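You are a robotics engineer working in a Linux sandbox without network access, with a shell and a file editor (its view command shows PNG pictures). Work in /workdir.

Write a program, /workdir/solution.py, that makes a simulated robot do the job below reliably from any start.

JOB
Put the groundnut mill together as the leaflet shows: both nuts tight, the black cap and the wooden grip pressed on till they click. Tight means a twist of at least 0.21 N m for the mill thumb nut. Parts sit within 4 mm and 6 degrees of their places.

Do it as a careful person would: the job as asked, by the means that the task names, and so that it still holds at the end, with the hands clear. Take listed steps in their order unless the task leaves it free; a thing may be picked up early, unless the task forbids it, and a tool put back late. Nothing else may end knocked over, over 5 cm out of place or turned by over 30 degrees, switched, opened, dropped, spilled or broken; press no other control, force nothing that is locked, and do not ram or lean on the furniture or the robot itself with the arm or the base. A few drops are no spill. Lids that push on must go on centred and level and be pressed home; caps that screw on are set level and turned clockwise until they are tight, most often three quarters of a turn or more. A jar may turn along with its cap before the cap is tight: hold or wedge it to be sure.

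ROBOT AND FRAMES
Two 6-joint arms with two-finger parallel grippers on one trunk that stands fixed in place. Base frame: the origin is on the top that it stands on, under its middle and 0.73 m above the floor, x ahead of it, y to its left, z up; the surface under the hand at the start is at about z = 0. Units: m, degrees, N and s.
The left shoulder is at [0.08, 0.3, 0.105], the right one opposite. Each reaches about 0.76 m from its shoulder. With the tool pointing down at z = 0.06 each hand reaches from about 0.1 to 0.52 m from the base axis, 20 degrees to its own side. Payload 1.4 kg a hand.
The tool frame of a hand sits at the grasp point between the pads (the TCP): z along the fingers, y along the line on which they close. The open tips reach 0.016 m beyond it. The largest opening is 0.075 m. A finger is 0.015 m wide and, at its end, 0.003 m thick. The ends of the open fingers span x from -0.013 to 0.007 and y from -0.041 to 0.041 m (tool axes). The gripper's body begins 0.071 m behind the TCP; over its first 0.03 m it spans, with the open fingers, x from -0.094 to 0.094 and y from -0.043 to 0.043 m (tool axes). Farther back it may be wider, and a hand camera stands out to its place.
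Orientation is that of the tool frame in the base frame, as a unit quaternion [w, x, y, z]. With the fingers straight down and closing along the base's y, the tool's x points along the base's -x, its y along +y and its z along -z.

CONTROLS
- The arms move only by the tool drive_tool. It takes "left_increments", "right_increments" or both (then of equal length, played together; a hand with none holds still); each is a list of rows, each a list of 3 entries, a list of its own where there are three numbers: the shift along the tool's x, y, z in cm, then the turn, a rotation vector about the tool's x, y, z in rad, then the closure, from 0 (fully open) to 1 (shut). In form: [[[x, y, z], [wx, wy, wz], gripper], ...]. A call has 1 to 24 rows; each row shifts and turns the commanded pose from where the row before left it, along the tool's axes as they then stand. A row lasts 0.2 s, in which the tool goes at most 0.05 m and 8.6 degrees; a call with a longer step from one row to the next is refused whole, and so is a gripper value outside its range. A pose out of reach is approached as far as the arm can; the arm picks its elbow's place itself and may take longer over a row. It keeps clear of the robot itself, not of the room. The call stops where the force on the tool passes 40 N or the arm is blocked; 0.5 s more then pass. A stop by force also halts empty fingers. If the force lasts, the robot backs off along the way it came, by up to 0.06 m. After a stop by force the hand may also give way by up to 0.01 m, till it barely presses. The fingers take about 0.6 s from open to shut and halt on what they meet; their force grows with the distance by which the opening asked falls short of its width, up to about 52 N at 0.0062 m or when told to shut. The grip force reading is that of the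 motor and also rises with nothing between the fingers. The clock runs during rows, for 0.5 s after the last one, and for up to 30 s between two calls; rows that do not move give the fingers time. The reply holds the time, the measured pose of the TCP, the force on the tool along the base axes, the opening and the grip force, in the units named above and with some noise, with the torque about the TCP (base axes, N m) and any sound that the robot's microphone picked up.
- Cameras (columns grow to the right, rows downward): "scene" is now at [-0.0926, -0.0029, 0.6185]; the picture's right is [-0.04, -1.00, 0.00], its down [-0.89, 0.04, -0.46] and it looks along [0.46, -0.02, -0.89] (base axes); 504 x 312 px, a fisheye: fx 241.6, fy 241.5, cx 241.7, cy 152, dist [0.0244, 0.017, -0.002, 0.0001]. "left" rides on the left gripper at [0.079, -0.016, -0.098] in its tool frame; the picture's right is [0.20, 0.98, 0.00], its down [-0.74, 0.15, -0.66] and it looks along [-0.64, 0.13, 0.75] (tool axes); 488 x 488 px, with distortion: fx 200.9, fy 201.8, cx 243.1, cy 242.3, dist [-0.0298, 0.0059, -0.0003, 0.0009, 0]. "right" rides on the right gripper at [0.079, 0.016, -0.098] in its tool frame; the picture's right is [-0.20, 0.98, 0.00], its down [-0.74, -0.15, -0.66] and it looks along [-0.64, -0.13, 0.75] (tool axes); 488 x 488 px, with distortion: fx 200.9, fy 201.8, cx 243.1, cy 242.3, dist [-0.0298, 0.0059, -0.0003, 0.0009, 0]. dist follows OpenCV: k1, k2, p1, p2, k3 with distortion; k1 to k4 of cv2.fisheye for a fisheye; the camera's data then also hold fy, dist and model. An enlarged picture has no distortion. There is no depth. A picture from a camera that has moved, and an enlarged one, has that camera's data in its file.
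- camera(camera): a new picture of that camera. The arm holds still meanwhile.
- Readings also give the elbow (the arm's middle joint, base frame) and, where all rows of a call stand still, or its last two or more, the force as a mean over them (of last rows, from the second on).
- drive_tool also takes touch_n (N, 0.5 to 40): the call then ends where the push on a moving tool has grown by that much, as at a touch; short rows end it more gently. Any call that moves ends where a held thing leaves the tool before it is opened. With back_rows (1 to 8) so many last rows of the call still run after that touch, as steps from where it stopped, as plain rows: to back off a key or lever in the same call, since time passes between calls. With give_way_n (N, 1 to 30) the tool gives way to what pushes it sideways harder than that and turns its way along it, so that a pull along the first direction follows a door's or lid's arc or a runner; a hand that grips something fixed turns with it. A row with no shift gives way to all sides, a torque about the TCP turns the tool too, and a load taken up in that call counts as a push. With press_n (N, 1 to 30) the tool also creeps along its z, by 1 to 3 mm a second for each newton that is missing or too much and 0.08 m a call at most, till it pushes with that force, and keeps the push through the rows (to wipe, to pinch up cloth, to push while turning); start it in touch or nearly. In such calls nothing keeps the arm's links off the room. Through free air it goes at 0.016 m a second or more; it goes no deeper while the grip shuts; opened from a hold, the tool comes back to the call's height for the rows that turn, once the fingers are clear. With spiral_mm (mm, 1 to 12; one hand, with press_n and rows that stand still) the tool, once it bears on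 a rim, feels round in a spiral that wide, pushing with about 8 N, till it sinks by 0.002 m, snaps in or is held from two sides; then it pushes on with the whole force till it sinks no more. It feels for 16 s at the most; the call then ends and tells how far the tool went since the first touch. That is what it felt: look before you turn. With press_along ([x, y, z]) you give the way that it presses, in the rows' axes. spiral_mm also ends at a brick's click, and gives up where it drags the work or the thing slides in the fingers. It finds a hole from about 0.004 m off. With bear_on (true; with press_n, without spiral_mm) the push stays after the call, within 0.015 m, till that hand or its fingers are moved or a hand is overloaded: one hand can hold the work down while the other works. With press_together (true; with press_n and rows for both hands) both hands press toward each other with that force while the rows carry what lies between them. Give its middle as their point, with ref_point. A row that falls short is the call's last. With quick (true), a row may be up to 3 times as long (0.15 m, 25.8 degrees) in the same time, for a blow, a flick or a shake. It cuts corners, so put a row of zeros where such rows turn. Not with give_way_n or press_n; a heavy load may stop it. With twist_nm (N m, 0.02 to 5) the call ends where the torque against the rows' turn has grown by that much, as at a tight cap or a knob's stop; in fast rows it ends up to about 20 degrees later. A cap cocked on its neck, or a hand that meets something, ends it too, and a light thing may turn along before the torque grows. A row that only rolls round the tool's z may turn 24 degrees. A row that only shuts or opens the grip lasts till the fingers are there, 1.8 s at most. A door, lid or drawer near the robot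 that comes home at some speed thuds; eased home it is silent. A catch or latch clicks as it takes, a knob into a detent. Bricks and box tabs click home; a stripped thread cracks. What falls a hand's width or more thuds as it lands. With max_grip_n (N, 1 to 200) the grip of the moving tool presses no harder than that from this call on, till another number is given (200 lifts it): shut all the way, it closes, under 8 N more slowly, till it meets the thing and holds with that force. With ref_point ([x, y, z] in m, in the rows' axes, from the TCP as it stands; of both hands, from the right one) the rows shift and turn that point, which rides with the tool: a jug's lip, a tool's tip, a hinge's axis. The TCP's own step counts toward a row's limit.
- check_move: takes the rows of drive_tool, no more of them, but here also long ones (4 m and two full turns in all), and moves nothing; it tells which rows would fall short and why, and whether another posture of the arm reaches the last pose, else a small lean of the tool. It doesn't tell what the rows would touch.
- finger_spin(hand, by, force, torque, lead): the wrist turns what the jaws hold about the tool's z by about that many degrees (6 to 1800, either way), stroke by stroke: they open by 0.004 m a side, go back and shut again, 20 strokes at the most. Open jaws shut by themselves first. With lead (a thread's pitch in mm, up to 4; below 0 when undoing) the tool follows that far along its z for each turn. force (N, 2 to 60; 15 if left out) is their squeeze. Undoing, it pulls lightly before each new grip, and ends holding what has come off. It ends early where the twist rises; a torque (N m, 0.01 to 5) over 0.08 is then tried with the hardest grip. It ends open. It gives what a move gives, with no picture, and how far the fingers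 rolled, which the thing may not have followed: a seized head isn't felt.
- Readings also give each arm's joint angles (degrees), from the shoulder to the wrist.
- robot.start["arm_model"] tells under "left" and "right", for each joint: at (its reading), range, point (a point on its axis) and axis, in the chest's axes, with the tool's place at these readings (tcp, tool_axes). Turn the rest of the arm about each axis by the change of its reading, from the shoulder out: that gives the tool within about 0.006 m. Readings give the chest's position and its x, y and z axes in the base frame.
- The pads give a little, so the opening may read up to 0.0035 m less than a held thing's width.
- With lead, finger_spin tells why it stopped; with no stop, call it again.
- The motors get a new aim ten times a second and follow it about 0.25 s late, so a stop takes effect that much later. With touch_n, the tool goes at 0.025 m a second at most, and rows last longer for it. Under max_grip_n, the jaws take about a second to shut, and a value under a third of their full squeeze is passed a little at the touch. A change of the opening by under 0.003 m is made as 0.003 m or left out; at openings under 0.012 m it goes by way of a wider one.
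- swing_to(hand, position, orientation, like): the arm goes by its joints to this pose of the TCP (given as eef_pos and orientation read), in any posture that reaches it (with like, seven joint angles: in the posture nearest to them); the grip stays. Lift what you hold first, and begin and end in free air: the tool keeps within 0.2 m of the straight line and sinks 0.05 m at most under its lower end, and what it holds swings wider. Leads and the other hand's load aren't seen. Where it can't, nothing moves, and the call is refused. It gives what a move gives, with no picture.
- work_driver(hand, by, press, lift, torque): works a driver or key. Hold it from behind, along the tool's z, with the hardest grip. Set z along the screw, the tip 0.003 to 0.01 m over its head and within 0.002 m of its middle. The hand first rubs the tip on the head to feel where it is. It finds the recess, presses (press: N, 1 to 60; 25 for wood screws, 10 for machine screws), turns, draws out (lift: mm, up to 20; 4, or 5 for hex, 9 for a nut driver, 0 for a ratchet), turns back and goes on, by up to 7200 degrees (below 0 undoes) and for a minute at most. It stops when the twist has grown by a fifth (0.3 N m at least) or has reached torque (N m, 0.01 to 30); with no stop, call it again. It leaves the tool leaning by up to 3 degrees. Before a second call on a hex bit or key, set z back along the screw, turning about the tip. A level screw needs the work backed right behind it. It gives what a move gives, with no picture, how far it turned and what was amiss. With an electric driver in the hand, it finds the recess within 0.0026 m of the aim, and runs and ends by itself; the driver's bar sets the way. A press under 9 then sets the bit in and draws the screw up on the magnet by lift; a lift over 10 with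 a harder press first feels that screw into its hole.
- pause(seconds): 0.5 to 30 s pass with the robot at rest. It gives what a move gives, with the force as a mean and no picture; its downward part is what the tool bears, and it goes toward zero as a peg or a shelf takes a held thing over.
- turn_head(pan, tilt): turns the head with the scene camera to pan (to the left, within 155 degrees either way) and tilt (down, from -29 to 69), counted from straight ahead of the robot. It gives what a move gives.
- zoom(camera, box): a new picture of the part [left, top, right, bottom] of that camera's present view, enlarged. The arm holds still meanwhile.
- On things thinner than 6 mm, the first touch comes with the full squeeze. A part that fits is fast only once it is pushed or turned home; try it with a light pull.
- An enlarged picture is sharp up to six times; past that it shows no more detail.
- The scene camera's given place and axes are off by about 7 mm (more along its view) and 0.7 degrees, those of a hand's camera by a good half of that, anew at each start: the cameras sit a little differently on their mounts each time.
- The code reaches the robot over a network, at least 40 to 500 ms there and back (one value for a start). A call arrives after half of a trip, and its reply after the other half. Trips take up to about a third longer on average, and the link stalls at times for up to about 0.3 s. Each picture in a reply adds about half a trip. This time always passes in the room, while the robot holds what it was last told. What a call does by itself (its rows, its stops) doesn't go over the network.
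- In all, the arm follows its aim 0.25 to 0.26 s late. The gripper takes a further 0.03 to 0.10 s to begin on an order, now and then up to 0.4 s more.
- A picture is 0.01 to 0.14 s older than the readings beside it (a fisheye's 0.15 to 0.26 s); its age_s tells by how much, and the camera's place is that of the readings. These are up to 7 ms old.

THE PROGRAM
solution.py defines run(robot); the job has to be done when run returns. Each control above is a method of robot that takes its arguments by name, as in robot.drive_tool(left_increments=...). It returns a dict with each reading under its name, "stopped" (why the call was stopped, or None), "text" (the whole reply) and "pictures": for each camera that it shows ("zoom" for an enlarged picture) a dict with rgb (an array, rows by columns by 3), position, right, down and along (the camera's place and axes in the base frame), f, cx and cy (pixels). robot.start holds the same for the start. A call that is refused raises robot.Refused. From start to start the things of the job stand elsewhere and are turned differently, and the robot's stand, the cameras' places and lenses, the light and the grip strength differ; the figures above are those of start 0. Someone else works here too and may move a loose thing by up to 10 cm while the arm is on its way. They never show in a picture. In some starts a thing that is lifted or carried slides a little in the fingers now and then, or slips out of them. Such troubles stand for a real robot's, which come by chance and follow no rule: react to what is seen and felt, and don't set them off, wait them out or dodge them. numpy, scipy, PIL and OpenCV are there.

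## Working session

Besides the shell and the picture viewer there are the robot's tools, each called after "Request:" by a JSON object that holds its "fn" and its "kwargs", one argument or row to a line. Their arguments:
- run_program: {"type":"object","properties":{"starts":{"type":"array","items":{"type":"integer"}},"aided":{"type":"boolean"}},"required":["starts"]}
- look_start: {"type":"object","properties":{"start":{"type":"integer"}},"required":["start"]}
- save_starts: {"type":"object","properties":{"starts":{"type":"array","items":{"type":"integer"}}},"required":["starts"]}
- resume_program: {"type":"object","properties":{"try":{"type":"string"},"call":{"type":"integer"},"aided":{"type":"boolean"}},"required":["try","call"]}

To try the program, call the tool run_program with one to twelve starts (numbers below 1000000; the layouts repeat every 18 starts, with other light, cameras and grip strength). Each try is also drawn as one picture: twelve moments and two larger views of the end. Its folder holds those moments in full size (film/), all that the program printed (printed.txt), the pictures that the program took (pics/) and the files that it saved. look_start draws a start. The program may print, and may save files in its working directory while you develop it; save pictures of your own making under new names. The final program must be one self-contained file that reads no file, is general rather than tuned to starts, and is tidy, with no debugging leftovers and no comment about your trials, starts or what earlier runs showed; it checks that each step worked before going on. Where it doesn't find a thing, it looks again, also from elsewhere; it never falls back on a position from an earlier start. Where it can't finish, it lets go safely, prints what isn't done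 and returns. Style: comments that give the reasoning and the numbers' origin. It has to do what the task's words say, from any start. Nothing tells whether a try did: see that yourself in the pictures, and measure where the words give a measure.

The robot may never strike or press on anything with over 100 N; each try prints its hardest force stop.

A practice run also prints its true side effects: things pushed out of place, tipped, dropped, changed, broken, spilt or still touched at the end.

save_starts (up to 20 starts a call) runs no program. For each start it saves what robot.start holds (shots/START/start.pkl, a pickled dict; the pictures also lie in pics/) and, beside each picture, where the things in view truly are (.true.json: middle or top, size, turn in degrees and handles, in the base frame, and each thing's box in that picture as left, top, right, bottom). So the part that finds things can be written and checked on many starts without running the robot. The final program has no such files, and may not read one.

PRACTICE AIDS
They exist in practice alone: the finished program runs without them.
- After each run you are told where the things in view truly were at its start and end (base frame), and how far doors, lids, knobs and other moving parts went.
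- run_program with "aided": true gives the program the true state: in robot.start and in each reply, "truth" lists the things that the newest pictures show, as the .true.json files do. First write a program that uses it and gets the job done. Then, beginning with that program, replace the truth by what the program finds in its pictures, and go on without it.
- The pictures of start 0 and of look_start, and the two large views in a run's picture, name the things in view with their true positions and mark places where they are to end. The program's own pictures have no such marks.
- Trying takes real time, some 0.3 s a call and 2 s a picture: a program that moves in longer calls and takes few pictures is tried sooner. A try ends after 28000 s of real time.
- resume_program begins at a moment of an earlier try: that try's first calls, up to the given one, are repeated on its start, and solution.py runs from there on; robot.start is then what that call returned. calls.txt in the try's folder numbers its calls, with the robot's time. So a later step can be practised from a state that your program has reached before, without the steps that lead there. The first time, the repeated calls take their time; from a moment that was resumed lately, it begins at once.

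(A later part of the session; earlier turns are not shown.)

Request:
{"fn": "run_program", "kwargs": {
  "starts": [2,3,4,8,10,14,15,16],
  "aided": true
}}

```text
start 2: the program ran to its end; ended at 1965 s after 863 calls; force stops 0; side effects: none; picture: runs/033_start2/film.png
truly, at the start (base frame, m): paste bowl middle [0.54, 0.321, 0.017], turned -179.0 degrees; mill spindle middle [0.471, -0.21, 0.1], turned -88.0 degrees; lower burr middle [0.226, -0.094, 0.008], turned 85.0 degrees; upper burr middle [0.132, 0.038, 0.011], turned 76.0 degrees; feed worm middle [0.406, 0.242, 0.017], turned -34.0 degrees; mill hopper middle [0.228, 0.261, 0.026], turned -3.0 degrees; bridge bar middle [0.246, 0.108, 0.007], turned -56.0 degrees; spacer collar middle [0.492, -0.099, 0.015], turned 168.0 degrees; mill crank middle [0.519, 0.035, 0.021], turned -82.0 degrees; mill thumb nut middle [0.484, 0.223, 0.01], turned -9.0 degrees; mill thumb nut middle [0.301, -0.038, 0.01], turned 126.0 degrees; spindle cap middle [0.302, -0.127, 0.01], turned -158.0 degrees; crank grip middle [0.091, -0.136, 0.013], turned 83.0 degrees; little burner cap middle [0.475, -0.335, 0.008], turned -90.0 degrees; spindle holder middle [0.471, -0.21, 0.023], turned -88.0 degrees; square pan support middle [0.32, -0.385, 0.023], turned -90.0 degrees
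truly, at the end (base frame, m): paste bowl middle [0.407, 0.072, 0.047], turned 150.0 degrees; mill spindle middle [0.407, 0.072, 0.124], turned -75.0 degrees; lower burr middle [0.407, 0.072, 0.07], turned 115.0 degrees; upper burr middle [0.407, 0.072, 0.088], turned 131.0 degrees; feed worm middle [0.407, 0.072, 0.115], turned -5.0 degrees; mill hopper middle [0.407, 0.072, 0.12], turned -91.0 degrees; bridge bar middle [0.407, 0.072, 0.153], turned -91.0 degrees; spacer collar middle [0.407, 0.072, 0.175], turned 78.0 degrees; mill crank middle [0.375, 0.039, 0.209], turned -135.0 degrees; mill thumb nut middle [0.408, 0.143, 0.169], turned -49.0 degrees; mill thumb nut middle [0.405, 0.0, 0.169], turned 80.0 degrees; spindle cap middle [0.407, 0.071, 0.216], turned -143.0 degrees; crank grip middle [0.334, -0.046, 0.013], turned 110.0 degrees; spindle holder middle [0.471, -0.21, 0.023], turned -88.0 degrees; mill stand middle [0.407, 0.072, 0.089], turned -91.0 degrees; leaflet middle [0.679, -0.013, 0.133], turned -89.0 degrees
670 the fingers closed to 22 mm on the crank; 683 the fingers closed to 0 mm on the crank; 803 the left hand's camera does not make out the stand; 854 the crank and its grip do not show; 857 the crank and its grip do not show; 860 the crank and its grip do not show; 863 the crank and its grip do not show; ack)), tips)
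               ~~~~~~~~~~~~~~~^^^^^
  File "solution.py", line 2211, in g
    out = f(s, *a, **k); after(s, out, *a); return out
  File "solution.py", line 2108, in see_handle
    raise Trouble("the crank and its grip do not show")
<run_path>.Trouble: the crank and its grip do not show

start 3: the program ran to its end; ended at 1226 s after 643 calls; force stops 1, the hardest at 40 N; side effects: ml grip is still touched; picture: runs/033_start3/film.png
truly, at the start (base frame, m): paste bowl middle [0.472, 0.343, 0.017], turned -78.0 degrees; mill spindle middle [0.49, -0.079, 0.1], turned -95.0 degrees; lower burr middle [0.313, -0.049, 0.008], turned -95.0 degrees; upper burr middle [0.185, -0.014, 0.011], turned -85.0 degrees; feed worm middle [0.282, 0.119, 0.017], turned 10.0 degrees; mill hopper middle [0.295, 0.369, 0.026], turned -179.0 degrees; bridge bar middle [0.223, 0.22, 0.007], turned 137.0 degrees; spacer collar middle [0.409, -0.097, 0.015], turned 131.0 degrees; mill crank middle [0.517, 0.055, 0.021], turned 73.0 degrees; mill thumb nut middle [0.57, -0.194, 0.01], turned -109.0 degrees; mill thumb nut middle [0.367, -0.185, 0.01], turned 74.0 degrees; spindle cap middle [0.417, -0.195, 0.01], turned -77.0 degrees; crank grip middle [0.492, -0.198, 0.014], turned -99.0 degrees; little burner cap middle [0.475, -0.285, 0.008], turned -90.0 degrees; square pan support middle [0.32, -0.335, 0.023], turned -90.0 degrees; burner crown middle [0.475, -0.38, 0.011], turned -90.0 degrees
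truly, at the end (base frame, m): paste bowl middle [0.405, 0.121, 0.047], turned -108.0 degrees; lower burr middle [0.404, 0.121, 0.07], turned -71.0 degrees; upper burr middle [0.404, 0.12, 0.088], turned -36.0 degrees; feed worm middle [0.404, 0.12, 0.115], turned 37.0 degrees; mill hopper middle [0.404, 0.12, 0.12], turned 90.0 degrees; bridge bar middle [0.404, 0.12, 0.153], turned 90.0 degrees; spacer collar middle [0.404, 0.119, 0.175], turned 119.0 degrees; mill crank middle [0.402, 0.073, 0.209], turned -92.0 degrees; mill thumb nut middle [0.405, 0.048, 0.169], turned -89.0 degrees; mill thumb nut middle [0.405, 0.192, 0.169], turned 96.0 degrees; spindle cap middle [0.403, 0.118, 0.216], turned -56.0 degrees; crank grip middle [0.406, 0.026, 0.278], turned -160.0 degrees; mill stand middle [0.405, 0.12, 0.089], turned -90.0 degrees; leaflet middle [0.684, 0.08, 0.133], turned -92.0 degrees; little burner cap middle [0.475, -0.285, 0.008], turned -90.0 degrees; square pan support middle [0.32, -0.335, 0.023], turned -90.0 degrees
^^^^^^^^^^^^^^^^^^^^^^^^^^^^^^^^^^^^^^^^^^^^^^^^^
                     borderMode=cv2.BORDER_REPLICATE)
                     ^^^^^^^^^^^^^^^^^^^^^^^^^^^^^^^^
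cv2.error: OpenCV(4.12.0) /io/opencv/modules/imgproc/src/imgwarp.cpp:1703: error: (-215:Assertion failed) !_map1.empty() in function 'remap'

start 4: the program ran to its end; ended at 1159 s after 538 calls; force stops 0; side effects: none; picture: runs/033_start4/film.png
truly, at the start (base frame, m): paste bowl middle [0.406, 0.247, 0.017], turned -85.0 degrees; mill spindle middle [0.471, -0.175, 0.1], turned -87.0 degrees; lower burr middle [0.302, -0.255, 0.008], turned 0.0 degrees; upper burr middle [0.394, -0.276, 0.011], turned 158.0 degrees; feed worm middle [0.228, -0.092, 0.017], turned 117.0 degrees; mill hopper middle [0.24, 0.256, 0.026], turned 4.0 degrees; bridge bar middle [0.159, 0.137, 0.007], turned 158.0 degrees; spacer collar middle [0.07, -0.036, 0.015], turned -109.0 degrees; mill crank middle [0.488, 0.044, 0.021], turned 75.0 degrees; mill thumb nut middle [0.24, 0.001, 0.01], turned 78.0 degrees; mill thumb nut middle [0.359, -0.124, 0.01], turned -127.0 degrees; spindle cap middle [0.184, -0.225, 0.01], turned -28.0 degrees; crank grip middle [0.476, -0.071, 0.014], turned -129.0 degrees; little burner cap middle [0.425, -0.385, 0.008], turned -90.0 degrees; spindle holder middle [0.471, -0.175, 0.023], turned -87.0 degrees; burner crown middle [0.425, -0.48, 0.011], turned -90.0 degrees
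truly, at the end (base frame, m): paste bowl middle [0.355, 0.019, 0.047], turned -98.0 degrees; mill spindle middle [0.355, 0.019, 0.124], turned -50.0 degrees; lower burr middle [0.355, 0.02, 0.07], turned 26.0 degrees; upper burr middle [0.355, 0.02, 0.088], turned -152.0 degrees; feed worm middle [0.355, 0.02, 0.115], turned 152.0 degrees; mill hopper middle [0.355, 0.02, 0.12], turned -90.0 degrees; bridge bar middle [0.355, 0.019, 0.153], turned 90.0 degrees; spacer collar middle [0.07, -0.036, 0.015], turned -109.0 degrees; mill crank middle [0.488, 0.044, 0.021], turned 75.0 degrees; mill thumb nut middle [0.355, -0.052, 0.169], turned 92.0 degrees; mill thumb nut middle [0.355, 0.092, 0.169], turned -142.0 degrees; spindle cap middle [0.184, -0.225, 0.01], turned -28.0 degrees; mill stand middle [0.355, 0.02, 0.089], turned -90.0 degrees; spindle holder middle [0.471, -0.175, 0.023], turned -87.0 degrees
140 the worm is not where it was; 191 the hopper has slipped out of the fingers; 488 the right hand was stopped: it was out of reach; 496 the fingers did not get to the collar: it was out of reach; 503 the fingers did not get to the collar: it was out of reach; 510 the fingers did not get to the collar: it was out of reach; 519 the fingers did not get to the collar: it was out of reach; 526 the fingers did not get to the collar: it was out of reach; 532 the fingers did not get to the collar: it was out of reach; 537 the right hand was stopped: it was out of reach; ed(part.T @ grasp.tool, 0.75 * way), within=2 * MM)
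    ~~~~~~~~~~^^^^^^^^^^^^^^^^^^^^^^^^^^^^^^^^^^^^^^^^^^^^^^^^^^^^^^^^^
  File "solution.py", line 970, in settle
    raise Trouble(f"the {self.side} hand was stopped: {stopped}")
<run_path>.Trouble: the right hand was stopped: it was out of reach

start 8: the program ran to its end; ended at 1484 s after 677 calls; force stops 0; side effects: ml crank is still touched; picture: runs/033_start8/film.png
truly, at the start (base frame, m): paste bowl middle [0.485, 0.282, 0.017], turned -143.0 degrees; mill spindle middle [0.525, -0.12, 0.1], turned -95.0 degrees; lower burr middle [0.198, 0.106, 0.008], turned 29.0 degrees; upper burr middle [0.204, -0.15, 0.011], turned 6.0 degrees; feed worm middle [0.498, 0.041, 0.017], turned -94.0 degrees; mill hopper middle [0.22, 0.269, 0.026], turned 58.0 degrees; bridge bar middle [0.22, -0.013, 0.007], turned 20.0 degrees; spacer collar middle [0.358, -0.201, 0.015], turned -161.0 degrees; mill crank middle [0.547, 0.088, 0.021], turned -88.0 degrees; mill thumb nut middle [0.415, -0.187, 0.01], turned 92.0 degrees; mill thumb nut middle [0.438, -0.091, 0.01], turned -77.0 degrees; spindle cap middle [0.295, -0.208, 0.01], turned -94.0 degrees; crank grip middle [0.507, -0.226, 0.014], turned 69.0 degrees; little burner cap middle [0.475, -0.335, 0.008], turned -90.0 degrees; square pan support middle [0.32, -0.385, 0.023], turned -90.0 degrees; burner crown middle [0.475, -0.43, 0.011], turned -90.0 degrees
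truly, at the end (base frame, m): paste bowl middle [0.406, 0.071, 0.047], turned -173.0 degrees; mill spindle middle [0.405, 0.07, 0.124], turned -67.0 degrees; lower burr middle [0.405, 0.07, 0.07], turned 42.0 degrees; upper burr middle [0.405, 0.07, 0.088], turned 27.0 degrees; feed worm middle [0.405, 0.07, 0.115], turned -118.0 degrees; mill hopper middle [0.405, 0.071, 0.12], turned -90.0 degrees; bridge bar middle [0.405, 0.07, 0.153], turned -90.0 degrees; spacer collar middle [0.405, 0.07, 0.175], turned -161.0 degrees; mill crank middle [0.431, 0.044, 0.216], turned -42.0 degrees; mill thumb nut middle [0.405, -0.002, 0.169], turned 97.0 degrees; mill thumb nut middle [0.405, 0.142, 0.169], turned -119.0 degrees; spindle cap middle [0.295, -0.208, 0.01], turned -94.0 degrees; crank grip middle [0.507, -0.226, 0.014], turned 69.0 degrees; mill stand middle [0.405, 0.07, 0.089], turned -90.0 degrees; leaflet middle [0.682, 0.026, 0.133], turned -90.0 degrees; spindle holder middle [0.524, -0.12, 0.023], turned -95.0 degrees
159 the spindle does not go on; 676 a move would leave the arm's reach; 677 a pose is out of the left arm's reach; 677 a pose is out of the left arm's reach; 677 a pose is out of the left arm's reach; 677 a pose is out of the left arm's reach; 677 a pose is out of the left arm's reach; 677 a pose is out of the left arm's reach; 677 a pose is out of the left arm's reach; ); log('travel', arm.side, 'q', np.round(arm.q / DEG), 't %.1f' % (time.time() - t))
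                     ~~~~~~~^^^^^^^^^^^^^^^^^^^
  File "solution.py", line 1373, in travel
    raise Trouble(f"a pose is out of the {arm.side} arm's reach")
<run_path>.Trouble: a pose is out of the left arm's reach

start 10: the program ran to its end; ended at 250 s after 133 calls; force stops 0; side effects: none; picture: runs/033_start10/film.png
truly, at the start (base frame, m): paste bowl middle [0.463, 0.531, 0.017], turned 78.0 degrees; mill spindle middle [0.521, 0.027, 0.1], turned -80.0 degrees; lower burr middle [0.23, 0.159, 0.008], turned 179.0 degrees; upper burr middle [0.204, 0.249, 0.011], turned 75.0 degrees; feed worm middle [0.404, -0.02, 0.017], turned 65.0 degrees; mill hopper middle [0.157, 0.476, 0.026], turned 85.0 degrees; bridge bar middle [0.232, 0.33, 0.007], turned -172.0 degrees; spacer collar middle [0.221, 0.038, 0.015], turned -146.0 degrees; mill crank middle [0.458, 0.415, 0.021], turned 172.0 degrees; mill thumb nut middle [0.306, 0.104, 0.01], turned -126.0 degrees; mill thumb nut middle [0.53, 0.113, 0.01], turned 22.0 degrees; spindle cap middle [0.198, -0.018, 0.01], turned 143.0 degrees; crank grip middle [0.084, 0.116, 0.013], turned 175.0 degrees; mill stand middle [0.405, 0.27, 0.089], turned -90.0 degrees; burner crown middle [0.475, -0.23, 0.011], turned -90.0 degrees; one-ring cooker middle [0.448, -0.42, 0.04], turned -90.0 degrees
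truly, at the end (base frame, m): paste bowl middle [0.406, 0.269, 0.047], turned 38.0 degrees; mill spindle middle [0.406, 0.27, 0.124], turned -50.0 degrees; lower burr middle [0.406, 0.269, 0.07], turned 130.0 degrees; upper burr middle [0.141, 0.234, 0.011], turned 72.0 degrees; feed worm middle [0.404, -0.02, 0.017], turned 65.0 degrees; mill hopper middle [0.157, 0.476, 0.026], turned 85.0 degrees; bridge bar middle [0.232, 0.33, 0.007], turned -172.0 degrees; spacer collar middle [0.221, 0.038, 0.015], turned -146.0 degrees; mill crank middle [0.458, 0.415, 0.021], turned 172.0 degrees; mill thumb nut middle [0.306, 0.104, 0.01], turned -126.0 degrees; mill thumb nut middle [0.53, 0.113, 0.01], turned 22.0 degrees; spindle cap middle [0.198, -0.018, 0.01], turned 143.0 degrees; crank grip middle [0.084, 0.116, 0.013], turned 175.0 degrees; mill stand middle [0.405, 0.27, 0.089], turned -90.0 degrees; spindle holder middle [0.52, 0.028, 0.023], turned -80.0 degrees; square pan support middle [0.32, -0.185, 0.023], turned -90.0 degrees
109 the upper burr is not where it was; 120 the right arm was stopped on its way: it was out of reach; 122 the right arm was stopped on its way: it was out of reach; 124 the right arm was stopped on its way: it was out of reach; 126 the right arm was stopped on its way: it was out of reach; 128 the right arm was stopped on its way: it was out of reach; 130 the right arm was stopped on its way: it was out of reach; 132 the right arm was stopped on its way: it was out of reach; ', np.round(arm.q / DEG), 't %.1f' % (time.time() - t))
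                     ~~~~~~~^^^^^^^^^^^^^^^^^^^
  File "solution.py", line 1384, in travel
    raise Trouble(f"the {arm.side} arm was stopped on its way: {stopped}")
<run_path>.Trouble: the right arm was stopped on its way: it was out of reach

start 14: the program ran to its end; ended at 180 s after 121 calls; force stops 0; side effects: none; picture: runs/033_start14/film.png
truly, at the start (base frame, m): paste bowl middle [0.393, 0.515, 0.017], turned -100.0 degrees; mill spindle middle [0.513, 0.026, 0.1], turned -86.0 degrees; lower burr middle [0.164, 0.291, 0.008], turned 143.0 degrees; upper burr middle [0.34, -0.036, 0.011], turned 85.0 degrees; feed worm middle [0.302, 0.309, 0.017], turned 28.0 degrees; mill hopper middle [0.211, 0.494, 0.026], turned 160.0 degrees; bridge bar middle [0.258, 0.181, 0.007], turned -83.0 degrees; spacer collar middle [0.506, 0.15, 0.015], turned -162.0 degrees; mill crank middle [0.539, 0.272, 0.021], turned -98.0 degrees; mill thumb nut middle [0.398, 0.099, 0.01], turned -83.0 degrees; mill thumb nut middle [0.347, 0.038, 0.01], turned -113.0 degrees; spindle cap middle [0.322, 0.089, 0.01], turned -83.0 degrees; crank grip middle [0.607, -0.064, 0.014], turned -96.0 degrees; mill stand middle [0.405, 0.27, 0.089], turned -90.0 degrees; burner crown middle [0.475, -0.23, 0.011], turned -90.0 degrees; one-ring cooker middle [0.448, -0.42, 0.04], turned -90.0 degrees
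truly, at the end (base frame, m): paste bowl middle [0.403, 0.27, 0.047], turned -139.0 degrees; mill spindle middle [0.405, 0.27, 0.124], turned -58.0 degrees; lower burr middle [0.164, 0.291, 0.008], turned 143.0 degrees; feed worm middle [0.302, 0.309, 0.017], turned 28.0 degrees; mill hopper middle [0.211, 0.494, 0.026], turned 160.0 degrees; bridge bar middle [0.258, 0.181, 0.007], turned -83.0 degrees; spacer collar middle [0.506, 0.15, 0.015], turned -162.0 degrees; mill crank middle [0.539, 0.272, 0.021], turned -98.0 degrees; mill thumb nut middle [0.398, 0.099, 0.01], turned -83.0 degrees; mill thumb nut middle [0.347, 0.038, 0.01], turned -113.0 degrees; spindle cap middle [0.322, 0.089, 0.01], turned -83.0 degrees; crank grip middle [0.607, -0.064, 0.014], turned -96.0 degrees; mill stand middle [0.405, 0.27, 0.089], turned -90.0 degrees; spindle holder middle [0.513, 0.027, 0.023], turned -86.0 degrees
106 the right hand was stopped: it was out of reach; 108 the right arm was stopped on its way: it was out of reach; 110 the right arm was stopped on its way: it was out of reach; 112 the right arm was stopped on its way: it was out of reach; 114 the right arm was stopped on its way: it was out of reach; 116 the right arm was stopped on its way: it was out of reach; 118 the right arm was stopped on its way: it was out of reach; 120 the right arm was stopped on its way: it was out of reach; ', np.round(arm.q / DEG), 't %.1f' % (time.time() - t))
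                     ~~~~~~~^^^^^^^^^^^^^^^^^^^
  File "solution.py", line 1384, in travel
    raise Trouble(f"the {arm.side} arm was stopped on its way: {stopped}")
<run_path>.Trouble: the right arm was stopped on its way: it was out of reach

start 15: the program ran to its end; ended at 130 s after 80 calls; force stops 0; side effects: ml spindle is still touched; picture: runs/033_start15/film.png
truly, at the start (base frame, m): paste bowl middle [0.517, 0.312, 0.017], turned -89.0 degrees; mill spindle middle [0.453, -0.172, 0.1], turned -88.0 degrees; lower burr middle [0.253, -0.071, 0.008], turned 175.0 degrees; upper burr middle [0.164, -0.179, 0.011], turned -93.0 degrees; feed worm middle [0.28, 0.068, 0.017], turned -163.0 degrees; mill hopper middle [0.23, 0.296, 0.026], turned 126.0 degrees; bridge bar middle [0.211, 0.083, 0.007], turned 78.0 degrees; spacer collar middle [0.459, -0.091, 0.015], turned 156.0 degrees; mill crank middle [0.541, 0.099, 0.021], turned 65.0 degrees; mill thumb nut middle [0.553, -0.153, 0.01], turned 99.0 degrees; mill thumb nut middle [0.538, -0.031, 0.01], turned -51.0 degrees; spindle cap middle [0.395, -0.078, 0.01], turned -127.0 degrees; crank grip middle [0.3, -0.226, 0.014], turned -170.0 degrees; little burner cap middle [0.475, -0.335, 0.008], turned -90.0 degrees; square pan support middle [0.32, -0.385, 0.023], turned -90.0 degrees; spindle holder middle [0.453, -0.172, 0.023], turned -88.0 degrees
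truly, at the end (base frame, m): paste bowl middle [0.405, 0.071, 0.047], turned -118.0 degrees; mill spindle middle [0.403, 0.071, 0.154], turned -69.0 degrees; lower burr middle [0.253, -0.071, 0.008], turned 175.0 degrees; upper burr middle [0.164, -0.179, 0.011], turned -93.0 degrees; feed worm middle [0.28, 0.068, 0.017], turned -163.0 degrees; mill hopper middle [0.23, 0.296, 0.026], turned 126.0 degrees; bridge bar middle [0.211, 0.083, 0.007], turned 78.0 degrees; spacer collar middle [0.459, -0.091, 0.015], turned 156.0 degrees; mill crank middle [0.541, 0.099, 0.021], turned 65.0 degrees; mill thumb nut middle [0.553, -0.153, 0.01], turned 99.0 degrees; mill thumb nut middle [0.538, -0.031, 0.01], turned -51.0 degrees; spindle cap middle [0.395, -0.078, 0.01], turned -127.0 degrees; crank grip middle [0.3, -0.226, 0.014], turned -170.0 degrees; mill stand middle [0.405, 0.07, 0.089], turned -90.0 degrees; spindle holder middle [0.452, -0.172, 0.023], turned -88.0 degrees; leaflet middle [0.698, 0.084, 0.133], turned -91.0 degrees
79 the spindle binds on its way down; 80 a pose is out of the left arm's reach; 80 a pose is out of the left arm's reach; 80 a pose is out of the left arm's reach; 80 a pose is out of the left arm's reach; 80 a pose is out of the left arm's reach; 80 a pose is out of the left arm's reach; 80 a pose is out of the left arm's reach; ); log('travel', arm.side, 'q', np.round(arm.q / DEG), 't %.1f' % (time.time() - t))
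                     ~~~~~~~^^^^^^^^^^^^^^^^^^^
  File "solution.py", line 1373, in travel
    raise Trouble(f"a pose is out of the {arm.side} arm's reach")
<run_path>.Trouble: a pose is out of the left arm's reach

start 16: the program ran to its end; ended at 1445 s after 722 calls; force stops 0; side effects: ml crank is still touched; picture: runs/033_start16/film.png
truly, at the start (base frame, m): paste bowl middle [0.415, 0.504, 0.017], turned -118.0 degrees; mill spindle middle [0.43, 0.064, 0.1], turned -70.0 degrees; lower burr middle [0.177, 0.112, 0.008], turned 53.0 degrees; upper burr middle [0.288, 0.095, 0.011], turned 27.0 degrees; feed worm middle [0.169, 0.279, 0.017], turned -91.0 degrees; mill hopper middle [0.206, 0.495, 0.026], turned -24.0 degrees; bridge bar middle [0.292, 0.275, 0.007], turned -81.0 degrees; spacer collar middle [0.528, 0.136, 0.015], turned -143.0 degrees; mill crank middle [0.524, 0.315, 0.021], turned -91.0 degrees; mill thumb nut middle [0.393, -0.042, 0.01], turned -53.0 degrees; mill thumb nut middle [0.194, 0.227, 0.01], turned 147.0 degrees; spindle cap middle [0.177, 0.006, 0.01], turned -103.0 degrees; crank grip middle [0.265, -0.005, 0.014], turned 112.0 degrees; mill stand middle [0.405, 0.27, 0.089], turned -90.0 degrees; burner crown middle [0.475, -0.23, 0.011], turned -90.0 degrees; one-ring cooker middle [0.448, -0.42, 0.04], turned -90.0 degrees
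truly, at the end (base frame, m): paste bowl middle [0.404, 0.27, 0.047], turned -158.0 degrees; mill spindle middle [0.404, 0.271, 0.124], turned -45.0 degrees; lower burr middle [0.404, 0.271, 0.07], turned 11.0 degrees; upper burr middle [0.404, 0.271, 0.088], turned 66.0 degrees; feed worm middle [0.404, 0.271, 0.115], turned -78.0 degrees; mill hopper middle [0.404, 0.27, 0.12], turned -91.0 degrees; bridge bar middle [0.405, 0.27, 0.153], turned -90.0 degrees; spacer collar middle [0.405, 0.271, 0.175], turned -144.0 degrees; mill crank middle [0.43, 0.249, 0.27], turned -47.0 degrees; mill thumb nut middle [0.404, 0.198, 0.169], turned -34.0 degrees; mill thumb nut middle [0.405, 0.342, 0.169], turned 148.0 degrees; spindle cap middle [0.177, 0.006, 0.01], turned -103.0 degrees; crank grip middle [0.265, -0.005, 0.014], turned 112.0 degrees; mill stand middle [0.404, 0.27, 0.089], turned -90.0 degrees; leaflet middle [0.678, 0.295, 0.133], turned -91.0 degrees; spindle holder middle [0.43, 0.064, 0.023], turned -70.0 degrees
144 the right arm was stopped on its way: it was out of reach; 150 the fingers did not get to the worm: it was out of reach; 577 the left hand's camera does not make out the stand; 586 the left hand's camera does not make out the stand; 625 the left hand's camera does not make out the stand; 633 the left hand's camera does not make out the stand; 668 the left hand's camera does not make out the stand; 676 the left hand's camera does not make out the stand; 707 the left hand's camera does not make out the stand; 721 the left hand's camera does not make out the stand; , out, *a); return out
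  File "solution.py", line 1759, in observe
    view = self.get_bearings(arm)
  File "solution.py", line 1439, in get_bearings
    raise Trouble(f"the {arm.side} hand's camera does not make out the stand")
<run_path>.Trouble: the left hand's camera does not make out the stand
```

```bash
cd /workdir; cat dev/lg; for s in 10 14 4 16; do echo "== $s"; grep -n "out of reach" runs/033_start$s/log.txt | grep drive | head -4 | cut -c1-420; done; grep -a "saved" runs/033_start2/log.txt
```

```text
#!/bin/bash
# lg RUN [from] [to] [grep -v pattern]
d=$(ls -d /workdir/runs/$1* | head -1)
awk -F'[][]' -v a=${2:-0} -v b=${3:-99999} '$2+0>=a && $2+0<=b' $d/log.txt | grep -Ev "${4:-  drive|get_bearings|see_hold|travel|   sag}" | sed 's/  */ /g' | cut -c1-${W:-170}
== 10
280:[120]    drive r 15  [140.5 238.8  91.6] F [0 0 2] M [-0.07  0.01 -0.1 ] o 75.0 g 0  right hand out of reach, approached as far as the arm can: row 12 (row 12: the arm would meet the other arm; short by 0.007 m and 1.0 degrees)
286:[122]    drive r 5  [140.  239.   90.2] F [-2 -7 -1] M [-0.05 -0.04 -0.09] o 75.0 g 0  right hand out of reach, approached as far as the arm can: row 2 (row 2: the arm would meet the other arm; short by 0.005 m and 1.0 degrees)
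292:[124]    drive r 5  [137.5 238.7  86.5] F [-2 -8 -1] M [ 0.08  0.02 -0.08] o 75.0 g 0  right hand out of reach, approached as far as the arm can: row 3 (row 3: the arm would meet the other arm; short by 0.007 m and 1.0 degrees)
298:[126]    drive r 5  [137.6 238.8  86.6] F [ 0 -6  0] M [ 0.03  0.   -0.04] o 75.0 g 0  right hand out of reach, approached as far as the arm can: row 3 (row 3: the arm would meet the other arm; short by 0.006 m and 1.0 degrees)
== 14
250:[106]    drive r 3  [181.6 275.6  51.8] F [9 2 9] M [0.35 0.76 0.42] o 74.7 g 0  right hand out of reach, approached as far as the arm can: row 2 (row 2: the arm would meet the other arm; short by 0.008 m and 1.0 degrees) the left upper arm leant on something, up to 11 N
257:[108]    drive r 8  [182.8 274.4  51.3] F [ 6 -5  7] M [0.63 0.52 0.55] o 74.9 g 0  right hand out of reach, approached as far as the arm can: row 3 (row 3: the arm would meet the other arm; short by 0.001 m and 4.0 degrees) the left upper arm leant on something, up to 11 N
264:[110]    drive r 10  [182.5 273.5  50.9] F [ 8 -2  9] M [0.59 0.74 0.59] o 74.7 g 0  right hand out of reach, approached as far as the arm can: row 3 (row 3: the arm would meet the other arm; short by 0.001 m and 3.0 degrees) the left upper arm leant on something, up to 11 N
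271:[112]    drive r 10  [182.4 273.4  50.8] F [ 7 -3  8] M [0.57 0.74 0.58] o 74.7 g 0  right hand out of reach, approached as far as the arm can: row 3 (row 3: the arm would meet the other arm; short by 0.001 m and 3.0 degrees) the left upper arm leant on something, up to 11 N
== 4
1198:[488]    drive r 2  [ 57.3 -27.2  61.7] F [0 0 2] M [-0.06 -0.08  0.03] o 39.8 g 0  right hand out of reach, approached as far as the arm can: row 1 (row 1: the arm would meet the robot's body; short by 0.003 m and 1.0 degrees)
1218:[496]    drive r 5 {'touch_n': 25} [ 58.5 -24.   62.7] F [ 1 -1  2] M [-0.03 -0.03  0.01] o 39.8 g 0  right hand out of reach, approached as far as the arm can: row 1 (row 1: the arm would meet the robot's body; short by 0.008 m and 0.0 degrees)
1236:[503]    drive r 4 {'touch_n': 25} [ 58.1 -26.2  61.2] F [3 3 1] M [-0.05 -0.07  0.01] o 39.8 g 0  right hand out of reach, approached as far as the arm can: row 1 (row 1: the arm would meet the robot's body; short by 0.011 m and 0.0 degrees)
1254:[510]    drive r 5 {'touch_n': 25} [ 58.7 -26.8  60. ] F [1 0 3] M [-0.01  0.07  0.09] o 39.8 g 0  right hand out of reach, approached as far as the arm can: row 1 (row 1: the arm would meet the robot's body; short by 0.007 m and 1.0 degrees)
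== 16
360:[144]    drive r 16  [174.4 268.7  86.3] F [ -2 -12  -2] M [-0.09  0.03  0.1 ] o 42.0 g 0  right hand out of reach, approached as far as the arm can: row 14 (row 14: the arm would meet the other arm; short by 0.008 m and 0.0 degrees)
376:[150]    drive r 5 {'touch_n': 25} [167.4 277.9  55.9] F [0 0 3] M [-0.1   0.03  0.04] o 42.0 g 0  right hand out of reach, approached as far as the arm can: row 2 (row 2: the arm would meet the other arm; short by 0.008 m and 0.0 degrees)
[40] #### saved 1 cpu 21
[83] #### saved 2 cpu 30
[114] #### saved 3 cpu 36
[147] #### saved 4 cpu 40
[180] #### saved 5 cpu 45
[208] #### saved 6 cpu 51
[253] #### saved 7 cpu 60
[374] #### saved 8 cpu 70
[627] #### saved 9 cpu 84
[657] #### saved 10 cpu 90
[742] #### saved 11 cpu 112
[778] #### saved 12 cpu 117
```

```bash
cd /workdir; W=190 dev/lg 033_start15 44 90 'get_bearings|travel|   sag|learn'
```

```text
[44] drive l 15 [ 419.9 -130.3 165.4] F [0 2 3] M [ 0.1 0.04 -0.05] o 28.0 g 0 
[45] sight holder sup 0.85 d [ 1.35 -4.5 3.16] r [-0.6 -0.18 0.33]
[45] see_lean peg sup 0.70 d [0.03 0.05 0.1 ] r [-0.33 -0.13 -0. ]
[46] drive l 4 [ 434.3 -150.6 151.9] F [-7 8 -3] M [0.1 0.08 0.08] o 28.0 g 0 
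[47] drive l 2 [ 435.7 -149.6 151. ] F [ 2 -3 2] M [0.08 0.08 0.09] o 28.0 g 0 
[48] sight holder sup 0.85 d [1.97 1.31 1.14] r [-0.14 -0.06 0.04]
[48] see_lean peg sup 0.74 d [0.04 0.05 0.07] r [-0.1 -0.26 0. ]
[49] drive l 5 {'touch_n': 25} [ 457. -167.4 138.1] F [-8 8 -3] M [-0.02 0.01 0.06] o 28.0 g 0 
[50] sight holder sup 0.88 d [-0.5 -0.04 0.56] r [0.11 0.03 0.04]
[50] see_lean peg sup 0.73 d [ 0.03 -0.02 0.03] r [0.23 0.32 0. ]
[51] drive l 2 [ 456. -167. 132.7] F [-6 6 -2] M [-0.05 -0.06 -0.09] o 28.0 g 0 
[52] drive l 2 [ 455.7 -167.5 132.7] F [-7 9 -2] M [-0.08 -0.05 -0.05] o 28.0 g 0 
[53] drive l 2 [ 454.6 -167.4 133. ] F [-3 4 -2] M [-0.06 -0.09 -0.09] o 28.0 g 0 
[54] drive l 2 [ 455.5 -167.8 134. ] F [-7 9 -2] M [-0.07 -0.06 -0.07] o 28.0 g 0 
[55] drive l 1 [ 455.8 -167.6 134.1] F [-4 5 0] M [-0.04 -0.08 -0.03] o 9.0 g 56 
[56] drive l 7 [ 454.5 -166.3 188.9] F [-10 10 -7] M [-0.07 -0.08 -0.04] o 9.0 g 56 
[57] see_hold spindle sup 0.80 d [ 0.11 0.25 -0.38] r [ 0.06 -0.54 -0.09]
[58] drive l 21 [409.8 71.3 202.3] F [ 5 -3 3] M [ 0.06 0.13 -0.06] o 9.0 g 56 
[59] see_hold spindle sup 0.61 d [ 0.19 -0.07 0.4 ] r [-0.06 -0.19 0.08]
[59] OBS spindle [ 3.04 -0.1 76.4 ] lean [-0.04 -0.47] yaw -30.0 TRUE [408, 69, 171] yaw -69 tilt 1
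[60] drive l 3 [407.4 72. 191.8] F [ 3 -3 1] M [ 0.11 0.07 -0.01] o 9.0 g 56 
[61] drive l 2 [407.8 72.5 191.9] F [ 2 -3 -1] M [ 0.15 0.01 -0.01] o 9.0 g 56 
[62] drive l 2 [407.1 72.9 191.4] F [ 4 -5 1] M [0.08 0.09 0.02] o 9.0 g 56 
[63] see_hold spindle sup 0.57 d [-0.02 -0.1 -0. ] r [-0.08 0.19 0.11]
[63] OBS spindle [-0.8 0.87 65.37] lean [ 0.22 -0.18] yaw -30.3 TRUE [405, 70, 160] yaw -70 tilt 1
[64] drive l 4 [409.8 71.2 182.6] F [-4 2 -3] M [0.08 0.03 0. ] o 9.0 g 56 
[65] see_hold spindle sup 0.54 d [-0. 0.01 0.22] r [-0.06 -0.62 0.08]
[65] OBS spindle [ 1.42 -0.29 57.43] lean [ 0.52 -0.46] yaw -29.9 TRUE [407, 69, 151] yaw -70 tilt 2
[66] drive l 7 {'touch_n': 12} [408.1 71.3 158.1] F [ 6 -3 1] M [0.09 0.06 0.03] o 9.0 g 56 
[67] see_hold spindle sup 0.43 d [0.14 0.17 0.11] r [ 0.24 -0.25 -0.32]
[67] see_hold spindle sup 0.55 d [-1.04 0.12 -2.84] r [ -1.6 -21.87 0.63]
[67] see_hold spindle sup 0.54 d [-1.1 0.13 -2.81] r [ -1.61 -21.93 0.63]
[67] see_hold spindle sup 0.55 d [-0.96 0.1 -2.88] r [ -1.59 -21.9 0.66]
[67] OBS spindle [ 42.06 -20. 44.16] lean [-19.44 9.18] yaw -30.0 TRUE [406, 70, 127] yaw -70 tilt 1
[68] drive l 7 [419.6 67.1 176.4] F [-4 2 -5] M [-0.04 -0.37 0.01] o 9.0 g 56 
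[69] see_hold spindle sup 0.46 d [ 0.27 -0.26 -0.02] r [ 0.49 1.65 -0.37]
[69] OBS spindle [16.57 -7.24 53.74] lean [-2.1 1.09] yaw -30.4 TRUE [415, 66, 145] yaw -70 tilt 7
[70] drive l 7 {'touch_n': 16} [416.1 67.9 169.4] F [-1 2 0] M [-0.09 -0.17 0.03] o 9.0 g 56 7 (left hand): the force on the tool changed by as much as was asked 
[71] see_hold spindle sup 0.44 d [ 0.63 -0.09 0.56] r [ 0.04 0.64 -0.04]
[71] see_hold spindle sup 0.43 d [0.04 0.05 2.4 ] r [ 0.68 7.41 -0.71]
[71] see_hold spindle sup 0.45 d [-0.76 -0.14 -2.41] r [ 0.36 2.94 -0.29]
[71] see_hold spindle sup 0.50 d [-2.65 0.01 -4. ] r [ 0.84 6.83 -0.83]
[71] OBS spindle [13.99 -6.01 45.93] lean [-2.41 1.47] yaw -30.3 TRUE [413, 68, 138] yaw -70 tilt 6
[72] drive l 2 [415.4 67. 173. ] F [-2 1 -5] M [-0.17 -0.32 -0.07] o 9.0 g 56 
[73] see_hold spindle sup 0.48 d [ 0.86 -0.03 1.2 ] r [ 0.17 1.34 -0.2 ]
[73] OBS spindle [ 9.83 -4.37 47.79] lean [-0.65 0.18] yaw -30.3 TRUE [413, 67, 142] yaw -70 tilt 6
[74] drive l 5 {'touch_n': 20} [412.1 68.6 164.4] F [ 6 -1 7] M [ 0.05 -0.08 -0.02] o 9.0 g 56 
[75] see_hold spindle sup 0.44 d [-0.07 0.09 0.02] r [ 0.14 0.6 -0.11]
[75] see_hold spindle sup 0.48 d [ -7.2 -0.53 -11.2 ] r [-1.01 -5.7 0.73]
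[75] see_hold spindle sup 0.49 d [-4.61 -0.26 -1.84] r [-0.83 -4.31 1.08]
[75] see_hold spindle sup 0.49 d [-2.86 -0.23 0.05] r [-0.77 -4.24 1.1 ]
[75] OBS spindle [ 8.32 -3.89 39.78] lean [-1.33 0.84] yaw -30.0 TRUE [411, 68, 133] yaw -70 tilt 4
[76] drive l 2 [404.9 72.4 162.6] F [ 2 1 -3] M [-0.15 -0.35 -0.02] o 9.0 g 56 
[77] see_hold spindle sup 0.40 d [-0.28 0.08 0.08] r [ 0.59 -0.98 -0.42]
[77] see_hold spindle sup 0.41 d [-3.63 0.27 -6.41] r [ -1.52 -21.04 -1.17]
[77] see_hold spindle sup 0.44 d [-1.59 0.31 0.81] r [ 0.52 -2.27 -0.45]
[77] see_hold spindle sup 0.41 d [-1.58 0.33 0.76] r [ 0.39 -3.03 -0.37]
[77] OBS spindle [-2.46 0.61 37.43] lean [0.52 0.51] yaw -30.3 TRUE [405, 71, 131] yaw -69 tilt 1
[78] drive l 3 {'touch_n': 24} [404.8 71.4 156.6] F [0 2 0] M [-0.02 -0.15 -0.07] o 9.0 g 56 
[79] see_hold spindle sup 0.36 d [-0.29 0.07 0.09] r [ 0.06 -0.25 -0.05]
[79] see_hold spindle sup 0.47 d [ 2.06 0.42 -8.15] r [ -1.84 -25.81 -0.07]
[79] see_hold spindle sup 0.39 d [-2.02 0.4 1.11] r [ 0.01 -1.74 0.01]
[79] see_hold spindle sup 0.47 d [ 3.92 0.2 -6.98] r [ -1.94 -27.4 0.36]
[79] OBS spindle [ 41.22 -19.58 49.44] lean [-21.93 10.96] yaw -30.6 TRUE [405, 70, 125] yaw -69 tilt 1
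[79] LOWERED False 17.4
[79] TROUBLE the spindle binds on its way down
[80] drive l 4 [403.4 72.4 185.5] F [-4 4 -5] M [-0.12 -0.28 -0.04] o 9.0 g 56 
[80] TROUBLE a pose is out of the left arm's reach
[80] TROUBLE a pose is out of the left arm's reach
[80] TROUBLE a pose is out of the left arm's reach
[80] TROUBLE a pose is out of the left arm's reach
[80] TROUBLE a pose is out of the left arm's reach
[80] TROUBLE a pose is out of the left arm's reach
[80] TROUBLE a pose is out of the left arm's reach
[80] Traceback (most recent call last):
```

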